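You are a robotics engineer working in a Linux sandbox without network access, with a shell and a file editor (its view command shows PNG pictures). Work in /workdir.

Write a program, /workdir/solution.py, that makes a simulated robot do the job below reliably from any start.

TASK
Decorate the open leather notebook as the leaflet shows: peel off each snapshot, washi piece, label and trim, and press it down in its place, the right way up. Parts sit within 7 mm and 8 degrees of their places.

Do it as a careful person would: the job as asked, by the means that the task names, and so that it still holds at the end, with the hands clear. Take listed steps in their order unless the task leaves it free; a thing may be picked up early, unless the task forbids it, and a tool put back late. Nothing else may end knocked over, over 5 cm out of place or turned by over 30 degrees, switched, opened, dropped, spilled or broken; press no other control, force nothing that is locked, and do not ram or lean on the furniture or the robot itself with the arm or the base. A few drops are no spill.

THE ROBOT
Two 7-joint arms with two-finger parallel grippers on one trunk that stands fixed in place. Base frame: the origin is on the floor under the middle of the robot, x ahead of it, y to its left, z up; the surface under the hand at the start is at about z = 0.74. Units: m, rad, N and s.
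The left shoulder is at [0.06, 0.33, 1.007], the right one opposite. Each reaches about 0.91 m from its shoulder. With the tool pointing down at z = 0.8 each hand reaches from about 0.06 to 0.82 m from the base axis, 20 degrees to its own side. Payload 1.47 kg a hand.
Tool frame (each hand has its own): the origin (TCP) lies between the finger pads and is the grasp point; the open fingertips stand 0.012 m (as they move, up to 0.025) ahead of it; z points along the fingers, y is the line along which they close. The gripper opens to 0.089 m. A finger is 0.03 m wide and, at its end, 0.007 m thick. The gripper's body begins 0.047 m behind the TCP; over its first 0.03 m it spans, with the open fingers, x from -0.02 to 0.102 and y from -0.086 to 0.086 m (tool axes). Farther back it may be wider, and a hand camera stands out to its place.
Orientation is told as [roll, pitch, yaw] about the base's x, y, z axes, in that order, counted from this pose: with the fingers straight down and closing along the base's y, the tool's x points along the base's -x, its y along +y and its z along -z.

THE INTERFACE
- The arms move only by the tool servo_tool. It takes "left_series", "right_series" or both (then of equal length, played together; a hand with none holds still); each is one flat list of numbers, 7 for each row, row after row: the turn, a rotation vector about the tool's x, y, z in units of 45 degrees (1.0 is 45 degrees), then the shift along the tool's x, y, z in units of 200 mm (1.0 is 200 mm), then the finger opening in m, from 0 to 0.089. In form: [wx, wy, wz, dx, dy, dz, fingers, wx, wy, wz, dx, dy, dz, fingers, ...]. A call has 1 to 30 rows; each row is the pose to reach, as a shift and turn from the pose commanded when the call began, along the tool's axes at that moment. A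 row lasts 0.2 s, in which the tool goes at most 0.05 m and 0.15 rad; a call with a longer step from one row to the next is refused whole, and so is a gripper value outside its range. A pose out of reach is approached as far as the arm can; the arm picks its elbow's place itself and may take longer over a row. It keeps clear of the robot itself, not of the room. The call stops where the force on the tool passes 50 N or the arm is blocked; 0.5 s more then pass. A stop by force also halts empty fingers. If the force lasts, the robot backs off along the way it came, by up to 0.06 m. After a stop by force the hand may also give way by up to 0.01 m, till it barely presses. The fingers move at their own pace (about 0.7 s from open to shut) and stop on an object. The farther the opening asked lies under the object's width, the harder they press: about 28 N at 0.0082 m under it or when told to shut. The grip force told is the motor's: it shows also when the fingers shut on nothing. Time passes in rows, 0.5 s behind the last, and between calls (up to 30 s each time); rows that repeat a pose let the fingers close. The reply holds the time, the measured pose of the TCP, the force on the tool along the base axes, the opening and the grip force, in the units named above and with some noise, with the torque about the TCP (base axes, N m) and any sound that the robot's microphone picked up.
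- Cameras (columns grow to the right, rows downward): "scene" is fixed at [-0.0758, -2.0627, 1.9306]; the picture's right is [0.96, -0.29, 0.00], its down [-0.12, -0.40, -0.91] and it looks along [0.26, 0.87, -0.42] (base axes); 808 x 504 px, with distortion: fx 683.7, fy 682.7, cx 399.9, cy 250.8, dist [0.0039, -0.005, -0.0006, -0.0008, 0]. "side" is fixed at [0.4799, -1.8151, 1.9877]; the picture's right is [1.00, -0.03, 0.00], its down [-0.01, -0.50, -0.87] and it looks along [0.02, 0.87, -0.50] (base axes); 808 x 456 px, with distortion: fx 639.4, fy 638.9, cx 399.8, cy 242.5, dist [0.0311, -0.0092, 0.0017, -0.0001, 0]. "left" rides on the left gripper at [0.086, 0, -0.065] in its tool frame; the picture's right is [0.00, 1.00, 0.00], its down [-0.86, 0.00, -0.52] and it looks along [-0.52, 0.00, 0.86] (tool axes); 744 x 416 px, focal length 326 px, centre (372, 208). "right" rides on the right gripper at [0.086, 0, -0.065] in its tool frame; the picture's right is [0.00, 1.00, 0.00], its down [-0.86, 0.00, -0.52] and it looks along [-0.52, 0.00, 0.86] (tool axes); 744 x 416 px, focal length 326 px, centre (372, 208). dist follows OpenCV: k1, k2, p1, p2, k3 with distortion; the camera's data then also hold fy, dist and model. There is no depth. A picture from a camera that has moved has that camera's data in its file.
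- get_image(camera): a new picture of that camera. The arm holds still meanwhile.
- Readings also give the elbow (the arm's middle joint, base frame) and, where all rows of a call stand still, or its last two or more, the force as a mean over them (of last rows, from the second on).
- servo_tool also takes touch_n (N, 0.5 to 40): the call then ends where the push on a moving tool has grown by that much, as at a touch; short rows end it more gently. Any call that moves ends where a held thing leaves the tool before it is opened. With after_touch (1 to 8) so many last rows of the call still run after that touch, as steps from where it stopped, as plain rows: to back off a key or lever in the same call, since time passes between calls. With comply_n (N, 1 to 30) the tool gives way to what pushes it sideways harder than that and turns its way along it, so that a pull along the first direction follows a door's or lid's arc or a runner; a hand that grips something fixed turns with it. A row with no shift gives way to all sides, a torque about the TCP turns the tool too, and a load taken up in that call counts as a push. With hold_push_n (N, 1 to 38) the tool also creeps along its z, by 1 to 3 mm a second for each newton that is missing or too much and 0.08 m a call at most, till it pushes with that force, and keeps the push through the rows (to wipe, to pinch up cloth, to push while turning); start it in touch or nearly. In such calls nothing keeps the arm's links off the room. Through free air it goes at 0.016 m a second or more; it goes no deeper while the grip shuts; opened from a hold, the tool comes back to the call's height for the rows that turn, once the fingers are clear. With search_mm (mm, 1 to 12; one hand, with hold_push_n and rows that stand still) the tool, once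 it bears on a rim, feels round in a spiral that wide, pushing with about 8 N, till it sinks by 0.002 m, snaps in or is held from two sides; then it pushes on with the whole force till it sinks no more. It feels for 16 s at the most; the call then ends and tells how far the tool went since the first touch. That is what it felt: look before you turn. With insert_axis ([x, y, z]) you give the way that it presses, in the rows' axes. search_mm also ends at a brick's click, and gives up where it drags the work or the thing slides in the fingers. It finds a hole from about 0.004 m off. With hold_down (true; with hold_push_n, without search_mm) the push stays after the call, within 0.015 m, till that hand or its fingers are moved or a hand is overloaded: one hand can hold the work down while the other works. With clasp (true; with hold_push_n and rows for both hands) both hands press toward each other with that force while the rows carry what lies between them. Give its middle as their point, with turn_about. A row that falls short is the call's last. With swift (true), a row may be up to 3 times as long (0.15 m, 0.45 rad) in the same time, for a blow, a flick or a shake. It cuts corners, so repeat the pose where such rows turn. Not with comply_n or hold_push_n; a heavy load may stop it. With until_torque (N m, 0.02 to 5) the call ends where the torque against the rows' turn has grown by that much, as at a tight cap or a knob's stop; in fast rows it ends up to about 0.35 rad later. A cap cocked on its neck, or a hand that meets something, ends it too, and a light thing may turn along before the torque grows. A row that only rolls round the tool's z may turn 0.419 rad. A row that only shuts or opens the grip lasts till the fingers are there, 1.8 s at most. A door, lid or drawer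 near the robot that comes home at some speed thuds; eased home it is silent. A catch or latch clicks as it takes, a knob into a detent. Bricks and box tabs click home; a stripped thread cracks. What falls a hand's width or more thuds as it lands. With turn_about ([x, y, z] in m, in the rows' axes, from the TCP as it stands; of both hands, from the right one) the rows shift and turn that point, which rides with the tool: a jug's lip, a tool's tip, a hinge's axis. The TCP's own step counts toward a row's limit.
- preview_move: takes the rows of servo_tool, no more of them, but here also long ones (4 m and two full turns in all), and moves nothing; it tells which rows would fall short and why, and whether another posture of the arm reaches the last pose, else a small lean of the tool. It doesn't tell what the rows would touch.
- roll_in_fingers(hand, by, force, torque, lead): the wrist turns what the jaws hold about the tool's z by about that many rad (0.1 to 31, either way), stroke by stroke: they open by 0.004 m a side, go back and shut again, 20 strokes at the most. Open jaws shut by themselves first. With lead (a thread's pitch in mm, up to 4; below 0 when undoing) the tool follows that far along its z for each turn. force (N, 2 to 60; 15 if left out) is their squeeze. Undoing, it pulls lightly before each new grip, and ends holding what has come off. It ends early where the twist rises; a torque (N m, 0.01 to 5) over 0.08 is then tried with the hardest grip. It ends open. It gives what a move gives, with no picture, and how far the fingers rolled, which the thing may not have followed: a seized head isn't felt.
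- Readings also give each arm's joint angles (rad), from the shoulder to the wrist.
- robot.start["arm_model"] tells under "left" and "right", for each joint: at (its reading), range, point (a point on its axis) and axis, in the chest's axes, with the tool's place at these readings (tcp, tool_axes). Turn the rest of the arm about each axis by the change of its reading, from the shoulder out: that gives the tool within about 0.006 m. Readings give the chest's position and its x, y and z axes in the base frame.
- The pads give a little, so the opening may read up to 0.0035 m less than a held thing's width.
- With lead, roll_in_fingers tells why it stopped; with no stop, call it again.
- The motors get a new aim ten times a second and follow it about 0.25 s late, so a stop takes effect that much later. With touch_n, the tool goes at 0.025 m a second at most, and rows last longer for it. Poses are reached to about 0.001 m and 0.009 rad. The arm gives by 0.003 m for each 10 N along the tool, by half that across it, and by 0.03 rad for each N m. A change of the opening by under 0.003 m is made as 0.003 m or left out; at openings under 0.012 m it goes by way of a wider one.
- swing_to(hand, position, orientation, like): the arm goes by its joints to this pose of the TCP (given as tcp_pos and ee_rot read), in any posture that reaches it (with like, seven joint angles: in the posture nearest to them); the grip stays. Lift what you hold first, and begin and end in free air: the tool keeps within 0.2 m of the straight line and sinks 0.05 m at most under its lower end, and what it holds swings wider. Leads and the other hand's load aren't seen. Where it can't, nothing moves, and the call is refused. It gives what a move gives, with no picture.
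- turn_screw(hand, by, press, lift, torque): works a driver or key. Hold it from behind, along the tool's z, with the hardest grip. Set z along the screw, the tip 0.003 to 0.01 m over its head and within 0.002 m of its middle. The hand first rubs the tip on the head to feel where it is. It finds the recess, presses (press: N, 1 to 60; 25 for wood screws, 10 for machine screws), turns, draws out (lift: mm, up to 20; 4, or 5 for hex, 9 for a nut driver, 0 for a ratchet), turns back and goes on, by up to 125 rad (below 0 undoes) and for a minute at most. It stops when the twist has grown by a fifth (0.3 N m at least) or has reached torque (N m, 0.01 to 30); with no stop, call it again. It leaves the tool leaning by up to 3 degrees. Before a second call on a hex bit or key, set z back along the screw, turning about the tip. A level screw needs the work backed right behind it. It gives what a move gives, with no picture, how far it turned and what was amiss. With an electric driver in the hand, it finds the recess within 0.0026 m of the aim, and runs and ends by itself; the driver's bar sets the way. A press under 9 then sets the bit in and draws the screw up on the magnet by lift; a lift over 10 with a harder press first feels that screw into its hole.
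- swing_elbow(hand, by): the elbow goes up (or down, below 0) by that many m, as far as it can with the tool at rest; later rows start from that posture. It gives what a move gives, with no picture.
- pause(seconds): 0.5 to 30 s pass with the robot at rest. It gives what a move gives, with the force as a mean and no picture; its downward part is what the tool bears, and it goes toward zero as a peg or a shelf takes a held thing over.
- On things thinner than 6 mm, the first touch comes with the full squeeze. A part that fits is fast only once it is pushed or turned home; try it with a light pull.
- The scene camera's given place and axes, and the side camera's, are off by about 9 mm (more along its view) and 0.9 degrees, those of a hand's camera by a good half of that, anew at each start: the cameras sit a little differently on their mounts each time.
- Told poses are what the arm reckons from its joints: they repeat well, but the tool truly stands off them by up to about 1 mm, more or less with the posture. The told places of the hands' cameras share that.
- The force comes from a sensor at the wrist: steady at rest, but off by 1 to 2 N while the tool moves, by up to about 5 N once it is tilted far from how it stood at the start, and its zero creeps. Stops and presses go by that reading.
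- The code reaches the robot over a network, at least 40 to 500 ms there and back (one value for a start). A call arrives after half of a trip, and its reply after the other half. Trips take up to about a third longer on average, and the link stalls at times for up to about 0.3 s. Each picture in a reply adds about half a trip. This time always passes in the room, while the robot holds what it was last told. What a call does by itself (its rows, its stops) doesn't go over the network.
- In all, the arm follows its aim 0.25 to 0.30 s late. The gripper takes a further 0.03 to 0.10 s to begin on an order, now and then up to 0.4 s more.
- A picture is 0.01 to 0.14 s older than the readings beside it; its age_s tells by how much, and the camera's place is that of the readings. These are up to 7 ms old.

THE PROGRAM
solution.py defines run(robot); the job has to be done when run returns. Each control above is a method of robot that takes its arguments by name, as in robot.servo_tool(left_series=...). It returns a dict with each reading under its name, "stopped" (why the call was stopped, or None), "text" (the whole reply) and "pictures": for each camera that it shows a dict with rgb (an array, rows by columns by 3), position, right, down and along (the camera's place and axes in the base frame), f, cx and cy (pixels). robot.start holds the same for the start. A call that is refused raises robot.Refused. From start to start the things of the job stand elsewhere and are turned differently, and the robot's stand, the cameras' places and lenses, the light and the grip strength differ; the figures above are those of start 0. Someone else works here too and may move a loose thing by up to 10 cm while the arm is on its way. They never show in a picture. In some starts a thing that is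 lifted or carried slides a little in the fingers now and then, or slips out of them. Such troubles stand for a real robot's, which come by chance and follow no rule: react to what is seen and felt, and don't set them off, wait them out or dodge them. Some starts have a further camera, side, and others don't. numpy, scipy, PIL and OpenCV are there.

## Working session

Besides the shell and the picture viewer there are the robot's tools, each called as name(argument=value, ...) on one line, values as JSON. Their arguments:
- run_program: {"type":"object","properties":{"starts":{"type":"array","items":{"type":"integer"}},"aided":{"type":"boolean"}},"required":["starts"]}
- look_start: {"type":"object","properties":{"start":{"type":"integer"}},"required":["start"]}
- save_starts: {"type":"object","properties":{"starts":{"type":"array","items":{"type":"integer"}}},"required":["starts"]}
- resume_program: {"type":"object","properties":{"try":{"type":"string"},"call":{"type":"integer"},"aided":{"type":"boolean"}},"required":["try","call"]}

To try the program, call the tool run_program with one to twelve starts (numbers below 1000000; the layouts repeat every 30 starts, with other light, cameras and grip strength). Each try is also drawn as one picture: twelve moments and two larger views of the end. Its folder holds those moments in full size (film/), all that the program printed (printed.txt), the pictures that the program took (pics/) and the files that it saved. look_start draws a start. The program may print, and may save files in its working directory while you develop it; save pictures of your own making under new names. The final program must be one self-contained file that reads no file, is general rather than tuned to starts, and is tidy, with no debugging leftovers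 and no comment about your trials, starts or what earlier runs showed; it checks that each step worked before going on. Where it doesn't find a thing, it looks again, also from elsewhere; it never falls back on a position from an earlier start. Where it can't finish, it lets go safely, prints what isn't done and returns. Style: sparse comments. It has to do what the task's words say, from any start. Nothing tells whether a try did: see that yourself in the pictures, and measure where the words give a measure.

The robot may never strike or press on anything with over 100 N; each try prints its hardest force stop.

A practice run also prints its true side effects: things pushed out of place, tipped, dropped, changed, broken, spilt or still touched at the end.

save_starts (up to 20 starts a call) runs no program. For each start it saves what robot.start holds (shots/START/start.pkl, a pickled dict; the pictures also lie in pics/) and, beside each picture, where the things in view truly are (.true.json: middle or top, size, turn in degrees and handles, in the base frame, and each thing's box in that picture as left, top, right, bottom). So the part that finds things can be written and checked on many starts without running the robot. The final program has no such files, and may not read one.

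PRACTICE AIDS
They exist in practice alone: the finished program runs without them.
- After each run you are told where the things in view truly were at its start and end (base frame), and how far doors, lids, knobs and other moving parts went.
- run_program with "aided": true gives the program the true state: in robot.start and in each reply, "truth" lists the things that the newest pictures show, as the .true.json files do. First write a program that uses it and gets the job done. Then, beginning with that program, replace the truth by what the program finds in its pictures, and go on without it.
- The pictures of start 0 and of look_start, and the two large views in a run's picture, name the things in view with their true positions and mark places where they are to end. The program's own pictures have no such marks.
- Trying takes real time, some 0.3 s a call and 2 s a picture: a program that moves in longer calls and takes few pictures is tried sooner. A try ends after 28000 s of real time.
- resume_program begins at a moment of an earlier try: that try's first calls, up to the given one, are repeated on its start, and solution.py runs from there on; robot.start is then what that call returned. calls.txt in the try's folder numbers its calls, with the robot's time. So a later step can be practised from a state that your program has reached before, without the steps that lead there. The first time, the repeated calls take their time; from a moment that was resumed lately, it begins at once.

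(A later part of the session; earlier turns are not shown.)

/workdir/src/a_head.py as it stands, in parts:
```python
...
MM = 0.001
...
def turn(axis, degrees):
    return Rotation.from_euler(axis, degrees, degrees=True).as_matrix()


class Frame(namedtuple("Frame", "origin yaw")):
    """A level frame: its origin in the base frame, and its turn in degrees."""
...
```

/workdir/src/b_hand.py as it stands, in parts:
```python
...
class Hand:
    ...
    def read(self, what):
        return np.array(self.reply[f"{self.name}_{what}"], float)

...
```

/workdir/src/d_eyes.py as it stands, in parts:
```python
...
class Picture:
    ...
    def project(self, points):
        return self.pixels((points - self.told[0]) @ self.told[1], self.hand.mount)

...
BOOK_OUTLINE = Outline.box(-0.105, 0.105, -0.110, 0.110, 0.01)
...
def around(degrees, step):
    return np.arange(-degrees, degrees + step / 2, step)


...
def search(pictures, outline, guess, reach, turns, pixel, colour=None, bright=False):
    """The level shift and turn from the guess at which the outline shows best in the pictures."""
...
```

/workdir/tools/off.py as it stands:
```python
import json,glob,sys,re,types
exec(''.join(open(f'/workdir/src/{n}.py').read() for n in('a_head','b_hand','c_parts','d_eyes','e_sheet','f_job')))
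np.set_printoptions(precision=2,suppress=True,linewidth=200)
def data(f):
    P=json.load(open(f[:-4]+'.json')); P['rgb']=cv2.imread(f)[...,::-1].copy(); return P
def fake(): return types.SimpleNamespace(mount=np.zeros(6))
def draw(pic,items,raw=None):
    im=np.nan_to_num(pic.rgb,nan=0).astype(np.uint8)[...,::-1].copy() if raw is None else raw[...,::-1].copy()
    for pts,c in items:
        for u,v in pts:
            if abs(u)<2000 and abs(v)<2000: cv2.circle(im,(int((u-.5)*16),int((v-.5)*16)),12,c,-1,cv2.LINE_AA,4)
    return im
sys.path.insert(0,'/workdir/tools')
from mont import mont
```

run_program(starts=[9], aided=true)

```text
start 9: the program ran to its end; ended at 361 s after 172 calls; force stops 0; side effects: none; picture: runs/066_start9/film.png
truly, at the start (base frame, m): small lake snapshot middle [0.648, 0.447, 0.819], turned -90.0 degrees; small meadow snapshot middle [0.636, 0.342, 0.819], turned -90.0 degrees; small sunset snapshot middle [0.636, -0.042, 0.819], turned -90.0 degrees; small snow snapshot middle [0.646, -0.147, 0.819], turned -90.0 degrees; long beige washi piece middle [0.498, 0.365, 0.787], turned 0.0 degrees; long teal washi piece middle [0.498, 0.315, 0.787], turned 0.0 degrees; long red washi piece middle [0.498, -0.015, 0.787], turned 0.0 degrees; long blue washi piece middle [0.498, -0.065, 0.787], turned 0.0 degrees; yellow caption label middle [0.635, 0.532, 0.819], turned 0.0 degrees; pink caption label middle [0.635, -0.232, 0.819], turned 0.0 degrees; stick-on wax seal middle [0.487, 0.44, 0.79], turned -90.0 degrees; stick-on gold star middle [0.488, 0.51, 0.79], turned -90.0 degrees; stick-on purple heart middle [0.487, -0.14, 0.79], turned -90.0 degrees; stick-on mint button middle [0.487, -0.21, 0.79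], turned -90.0 degrees; sticker project board middle [0.555, 0.15, 0.779], turned -90.0 degrees; open leather notebook middle [0.59, 0.15, 0.75], turned -90.0 degrees
truly, at the end (base frame, m): small lake snapshot middle [0.648, 0.447, 0.819], turned -90.0 degrees; small meadow snapshot middle [0.636, 0.342, 0.819], turned -90.0 degrees; small sunset snapshot middle [0.636, -0.042, 0.819], turned -90.0 degrees; small snow snapshot middle [0.646, -0.147, 0.819], turned -90.0 degrees; long beige washi piece middle [0.498, 0.365, 0.787], turned 0.0 degrees; long teal washi piece middle [0.498, 0.315, 0.787], turned 0.0 degrees; long red washi piece middle [0.498, -0.015, 0.787], turned 0.0 degrees; long blue washi piece middle [0.498, -0.065, 0.787], turned 0.0 degrees; yellow caption label middle [0.635, 0.532, 0.819], turned 0.0 degrees; pink caption label middle [0.635, -0.232, 0.819], turned 0.0 degrees; stick-on wax seal middle [0.487, 0.44, 0.79], turned -90.0 degrees; stick-on gold star middle [0.488, 0.51, 0.79], turned -90.0 degrees; stick-on purple heart middle [0.487, -0.14, 0.79], turned -90.0 degrees; stick-on mint button middle [0.487, -0.21, 0.79], turned -90.0 degrees; sticker project board middle [0.555, 0.15, 0.779], turned -90.0 degrees; keepsake box middle [0.565, -0.585, 0.755], turned -90.0 degrees
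 0.79  1.49 -1.05  1.25  0.26] 
   got [ 0.01 -0.   -0.02 -0.01  0.01 -0.   -0.  ] True 
   end [ 0.8   0.81  0.68  1.53 -1.12  1.11  0.34] drift [ 0.02 -0.02 -0.04  0.01  0.03 -0.03 -0.01] elbow [ 0.2  -0.14  1.18]
right 0.315 1 68 109
  like [ 1.33  0.78 -0.05  1.15 -0.37  1.13 -0.13] 
   got [-0.01 -0.    0.02  0.01 -0.02 -0.    0.01] True 
   end [ 1.3   0.86 -0.02  1.23 -0.41  0.98 -0.06] drift [-0.03  0.    0.04 -0.01 -0.02  0.01  0.  ] elbow [ 0.13 -0.08  1.16]
  like [ 1.09e+00  8.11e-01  3.59e-01  1.13e+00 -6.79e-01  1.22e+00  2.97e-04] 
   got [ 0.02  0.   -0.02 -0.01  0.01  0.   -0.01] True 
   end [ 1.1   0.88  0.3   1.22 -0.7   1.06  0.07] drift [ 0.01 -0.01 -0.03  0.01  0.02 -0.02 -0.01] elbow [ 0.16 -0.09  1.15]
  like [ 0.91  0.9   0.71  1.11 -0.95  1.33  0.09] 
   got [ 0.   -0.   -0.01  0.01  0.   -0.01 -0.  ] True 
   end [ 0.92  0.96  0.64  1.19 -0.97  1.18  0.16] drift [ 0.01 -0.02 -0.04  0.01  0.04 -0.02 -0.01] elbow [ 0.2  -0.1   1.14]
right 0.315 1 62 104
  like [ 1.39  0.75 -0.07  1.23 -0.49  1.1  -0.02] 
   got [-0.01  0.    0.01 -0.   -0.01  0.01  0.01] True 
   end [ 1.36  0.85 -0.06  1.29 -0.53  0.94  0.06] drift [-0.02 -0.01  0.02  0.01 -0.02 -0.01  0.01] elbow [ 0.12 -0.08  1.16]
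  like [ 1.11  0.79  0.39  1.2  -0.82  1.22  0.12] 
   got [ 1.21e-02 -3.01e-03 -1.96e-02  8.85e-05  1.12e-02 -3.19e-03 -7.93e-03] True 
   end [ 1.12  0.89  0.33  1.25 -0.84  1.07  0.18] drift [ 0.02 -0.01 -0.03  0.    0.03 -0.01 -0.01] elbow [ 0.16 -0.09  1.15]
  like [ 0.92  0.88  0.74  1.18 -1.08  1.35  0.19] 
   got [ 0.01 -0.   -0.03 -0.    0.02 -0.01 -0.01] True 
   end [ 0.93  0.97  0.67  1.23 -1.13  1.22  0.26] drift [ 0.01 -0.01 -0.02  0.    0.02 -0.01 -0.01] elbow [ 0.19 -0.1   1.14]
right -0.215 1 62 114
  like [ 0.84 -1.12 -0.3   3.11 -0.77  0.86 -0.48] 
   got [-0.02  0.01  0.02  0.    0.02 -0.02 -0.01] True 
   end [ 1.03 -0.75 -0.78  3.11 -1.49  0.63  0.  ] drift [ 0.51 -0.16 -0.55 -0.04 -0.28  0.35  0.15] elbow [ 0.   -0.5   1.25]
  like [ 0.59 -1.1   0.02  3.15 -0.39  0.72 -0.73] 
   got [-0.    0.01 -0.01  0.   -0.   -0.01  0.  ] True 
   end [ 1.02e+00 -7.56e-01 -7.71e-01  3.11e+00 -1.49e+00  6.25e-01  2.00e-03] drift [ 0.73 -0.13 -0.87 -0.05 -0.66  0.46  0.4 ] elbow [ 1.00e-03 -4.97e-01  1.25e+00]
  like [ 0.38 -1.14  0.35  3.16  0.08  0.69 -1.02] 
   got [ 0.01  0.01 -0.02 -0.   -0.03 -0.01  0.01] True 
   end [ 1.1  -0.81 -0.85  3.11 -1.52  0.7   0.01] drift [ 0.86 -0.11 -1.4  -0.05 -1.65  0.57  0.96] elbow [ 0.01 -0.51  1.24]
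```

```bash
cd /workdir && sed 's/  */ /g' runs/066*/printed.txt | head -42
```

```text
left 0.115 -1 56 119
 like [ 0.94 -0.67 0.01 2.95 -0.81 0.67 -0.01] 
 got [-0.02 0. 0.03 -0. 0.02 -0.01 -0.02] True 
 end [ 0.59 -0.3 0.21 2.91 -1.32 0.36 0.46] drift [-0.02 -0. 0.02 0. 0. -0.01 -0.01] elbow [0.02 0.34 1.3 ]
 like [ 0.61 -0.73 0.39 2.98 -0.44 0.53 -0.28] 
 got [ 0. -0. -0. 0. -0. 0. -0.] True 
 end [ 0.02 -0.45 0.82 2.97 -0.94 0.14 0.19] drift [ 0.04 0.03 -0.07 -0.02 -0.12 0.02 0.08] elbow [-0.04 0.29 1.29]
 like [ 0.37 -0.85 0.74 3. 0.08 0.49 -0.63] 
 got [ 0. 0. -0.01 0. -0.01 0. 0.01] True 
 end [ 0.64 -0.3 0.16 2.91 -1.34 0.38 0.49] drift [ 0.72 0.27 -1.01 -0.13 -1.31 0.33 0.92] elbow [0.03 0.34 1.3 ]
left 0.165 -1 62 123
 like [ 0.94 -0.86 -0.2 3.01 -0.75 0.75 -0.29] 
 got [ 0.02 -0. -0.02 -0. -0.02 0.02 0.01] True 
 end [ 0.67 -0.45 -0.12 3.03 -1.19 0.33 0.09] drift [ 0.04 -0.01 -0.05 0. -0.04 0.02 0.03] elbow [1.00e-03 3.85e-01 1.29e+00]
 like [ 0.64 -0.86 0.14 3.04 -0.38 0.63 -0.54] 
 got [-1.20e-03 3.08e-03 -3.35e-03 -6.64e-05 -5.00e-03 -2.44e-03 -3.84e-03] True 
 end [ 0.77 -0.45 -0.22 3.02 -1.22 0.36 0.1 ] drift [ 0.52 0.05 -0.65 -0.07 -0.57 0.21 0.38] elbow [0.01 0.4 1.29]
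 like [ 0.38 -0.94 0.52 3.05 0.13 0.6 -0.88] 
 got [ 0.01 0.01 -0.02 -0. -0.03 0. 0.01] True 
 end [ 1.05 -0.49 -0.51 3. -1.35 0.49 0.18] drift [ 0.91 0.07 -1.29 -0.12 -1.42 0.37 0.92] elbow [0.03 0.43 1.29]
left 0.165 1 62 61
 like [ 0.43 -0.92 0.45 3.05 0.03 0.59 2.32] 
 got [-0.02 -0.01 0.03 0. 0.04 0. -0.02] False 
 end [ 0.24 -0.5 0.42 3.09 -0.64 0.15 2.84] drift [ 0.09 0.05 -0.3 -0.03 -0.59 0.03 0.37] elbow [-0.04 0.33 1.29]
 like [ 0.31 -0.97 0.63 3.05 0.29 0.61 2.15] 
 got [-0.01 -0. 0.01 -0. 0.01 0. -0.01] False 
 end [-0.02 -0.46 0.67 3.09 -0.73 0.02 2.95] drift [-0.13 0.12 -0.21 -0.03 -1.02 -0.1 0.69] elbow [-0.03 0.29 1.29]
 like [ 0.17 -1.07 0.82 3.03 0.59 0.68 1.95] it found no way there; nothing moved
left 0.265 1 68 99
 like [ 0.43 -1.08 -0.15 3.11 -0.37 0.78 2.12] 
 got [ 0.01 -0. -0.02 -0. -0.02 0. 0.01] True 
 end [ 0.72 -0.83 -0.77 3.15 -1.24 0.59 2.66] drift [ 0.4 -0.11 -0.54 -0.01 -0.56 0.27 0.35] elbow [-0.06 0.48 1.23]
 like [ 0.14 -1.1 0.27 3.11 0.18 0.75 1.76] 
 got [ 0.01 0. -0.01 0. -0.01 -0. 0.01] True 
 end [ 0.78 -0.88 -0.84 3.14 -1.29 0.65 2.68] drift [ 0.65 -0.12 -1.28 -0.02 -1.69 0.35 0.97] elbow [-0.06 0.5 1.22]
 like [-0.02 -1.15 0.48 3.1 0.46 0.8 1.58] 
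 got [-0. 0. -0. 0. 0. 0. -0.01] True 
 end [ 0.72 -0.83 -0.77 3.14 -1.24 0.59 2.66] drift [ 0.7 -0.06 -1.45 -0.02 -2.01 0.25 1.17] elbow [-0.06 0.48 1.23]
right 0.265 1 62 104
 like [ 1.35 0.56 -0.04 1.53 -0.55 0.99 0.04] 
 got [-0.02 -0.01 0.03 0.01 -0.01 0. 0. ] True 
 end [ 1.31 0.68 -0.03 1.57 -0.61 0.85 0.12] drift [-0.03 -0. 0.04 -0. -0.02 0.01 0.01] elbow [ 0.12 -0.11 1.2 ]
```

```bash
cd /workdir && ls runs/062_start34/pics | head -8; cat tools/mont.py; cat > exp/fb.py <<'E'
exec(open('/workdir/tools/off.py').read())
fs=sorted(glob.glob('/workdir/runs/062_start34/pics/*.png'))
fs=[f for f in fs if not f.split('/')[-1].startswith('000')][:2]; ims=[]
for f in fs:
    d=data(f); p=Picture(fake(),d,.089); m=search([p],BOOK_OUTLINE,Frame(np.array([.5,0,.755]),0.),(0.22,0.32),around(36,3),3*MM,bright=True); print(f,m)
    ims.append(draw(p,[(p.project(m.frame.origin+BOOK_OUTLINE.points@turn('z',m.frame.yaw).T),(0,0,255))],d['rgb']))
cv2.imwrite('/tmp/m.png',np.hstack(ims))
E
python3 exp/fb.py
```

```text
000_left.json
000_left.png
000_right.json
000_right.png
000_scene.json
000_scene.png
000_side.json
000_side.png
import cv2,numpy as np,sys
def mont(fs,cols=2,out='/workdir/view/a.png',rot=False,scale=1,crop=None):
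    ims=[cv2.imread(f) if isinstance(f,str) else f for f in fs]
    if crop: ims=[i[crop[1]:crop[3],crop[0]:crop[2]] for i in ims]
    if rot: ims=[np.ascontiguousarray(i[::-1,::-1]) for i in ims]
    if scale!=1: ims=[cv2.resize(i,None,fx=scale,fy=scale,interpolation=cv2.INTER_CUBIC if scale>1 else cv2.INTER_AREA) for i in ims]
    h=max(i.shape[0] for i in ims); w=max(i.shape[1] for i in ims)
    ims=[cv2.copyMakeBorder(i,0,h-i.shape[0],0,w-i.shape[1],0) for i in ims]
    while len(ims)%cols: ims.append(ims[0]*0)
    cv2.imwrite(out,np.vstack([np.hstack(ims[i:i+cols]) for i in range(0,len(ims),cols)]))
if __name__=='__main__':
    import argparse
    a=argparse.ArgumentParser(); a.add_argument('f',nargs='+'); a.add_argument('-c',type=int,default=2); a.add_argument('-r',action='store_true'); a.add_argument('-s',type=float,default=1); a.add_argument('-o',default='/workdir/view/a.png'); a.add_argument('-x',type=int,nargs=4)
    a=a.parse_args(); mont(a.f,a.c,a.o,a.r,a.s,a.x)
/workdir/runs/062_start34/pics/003_left.png Match(frame=Frame(origin=array([ 0.31, -0.17,  0.76]), yaw=np.float64(0.0)), score=np.float64(0.5936313684408864))
/workdir/runs/062_start34/pics/004_right.png Match(frame=Frame(origin=array([0.45, 0.1 , 0.76]), yaw=np.float64(0.0)), score=np.float64(0.593456068877564))
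```

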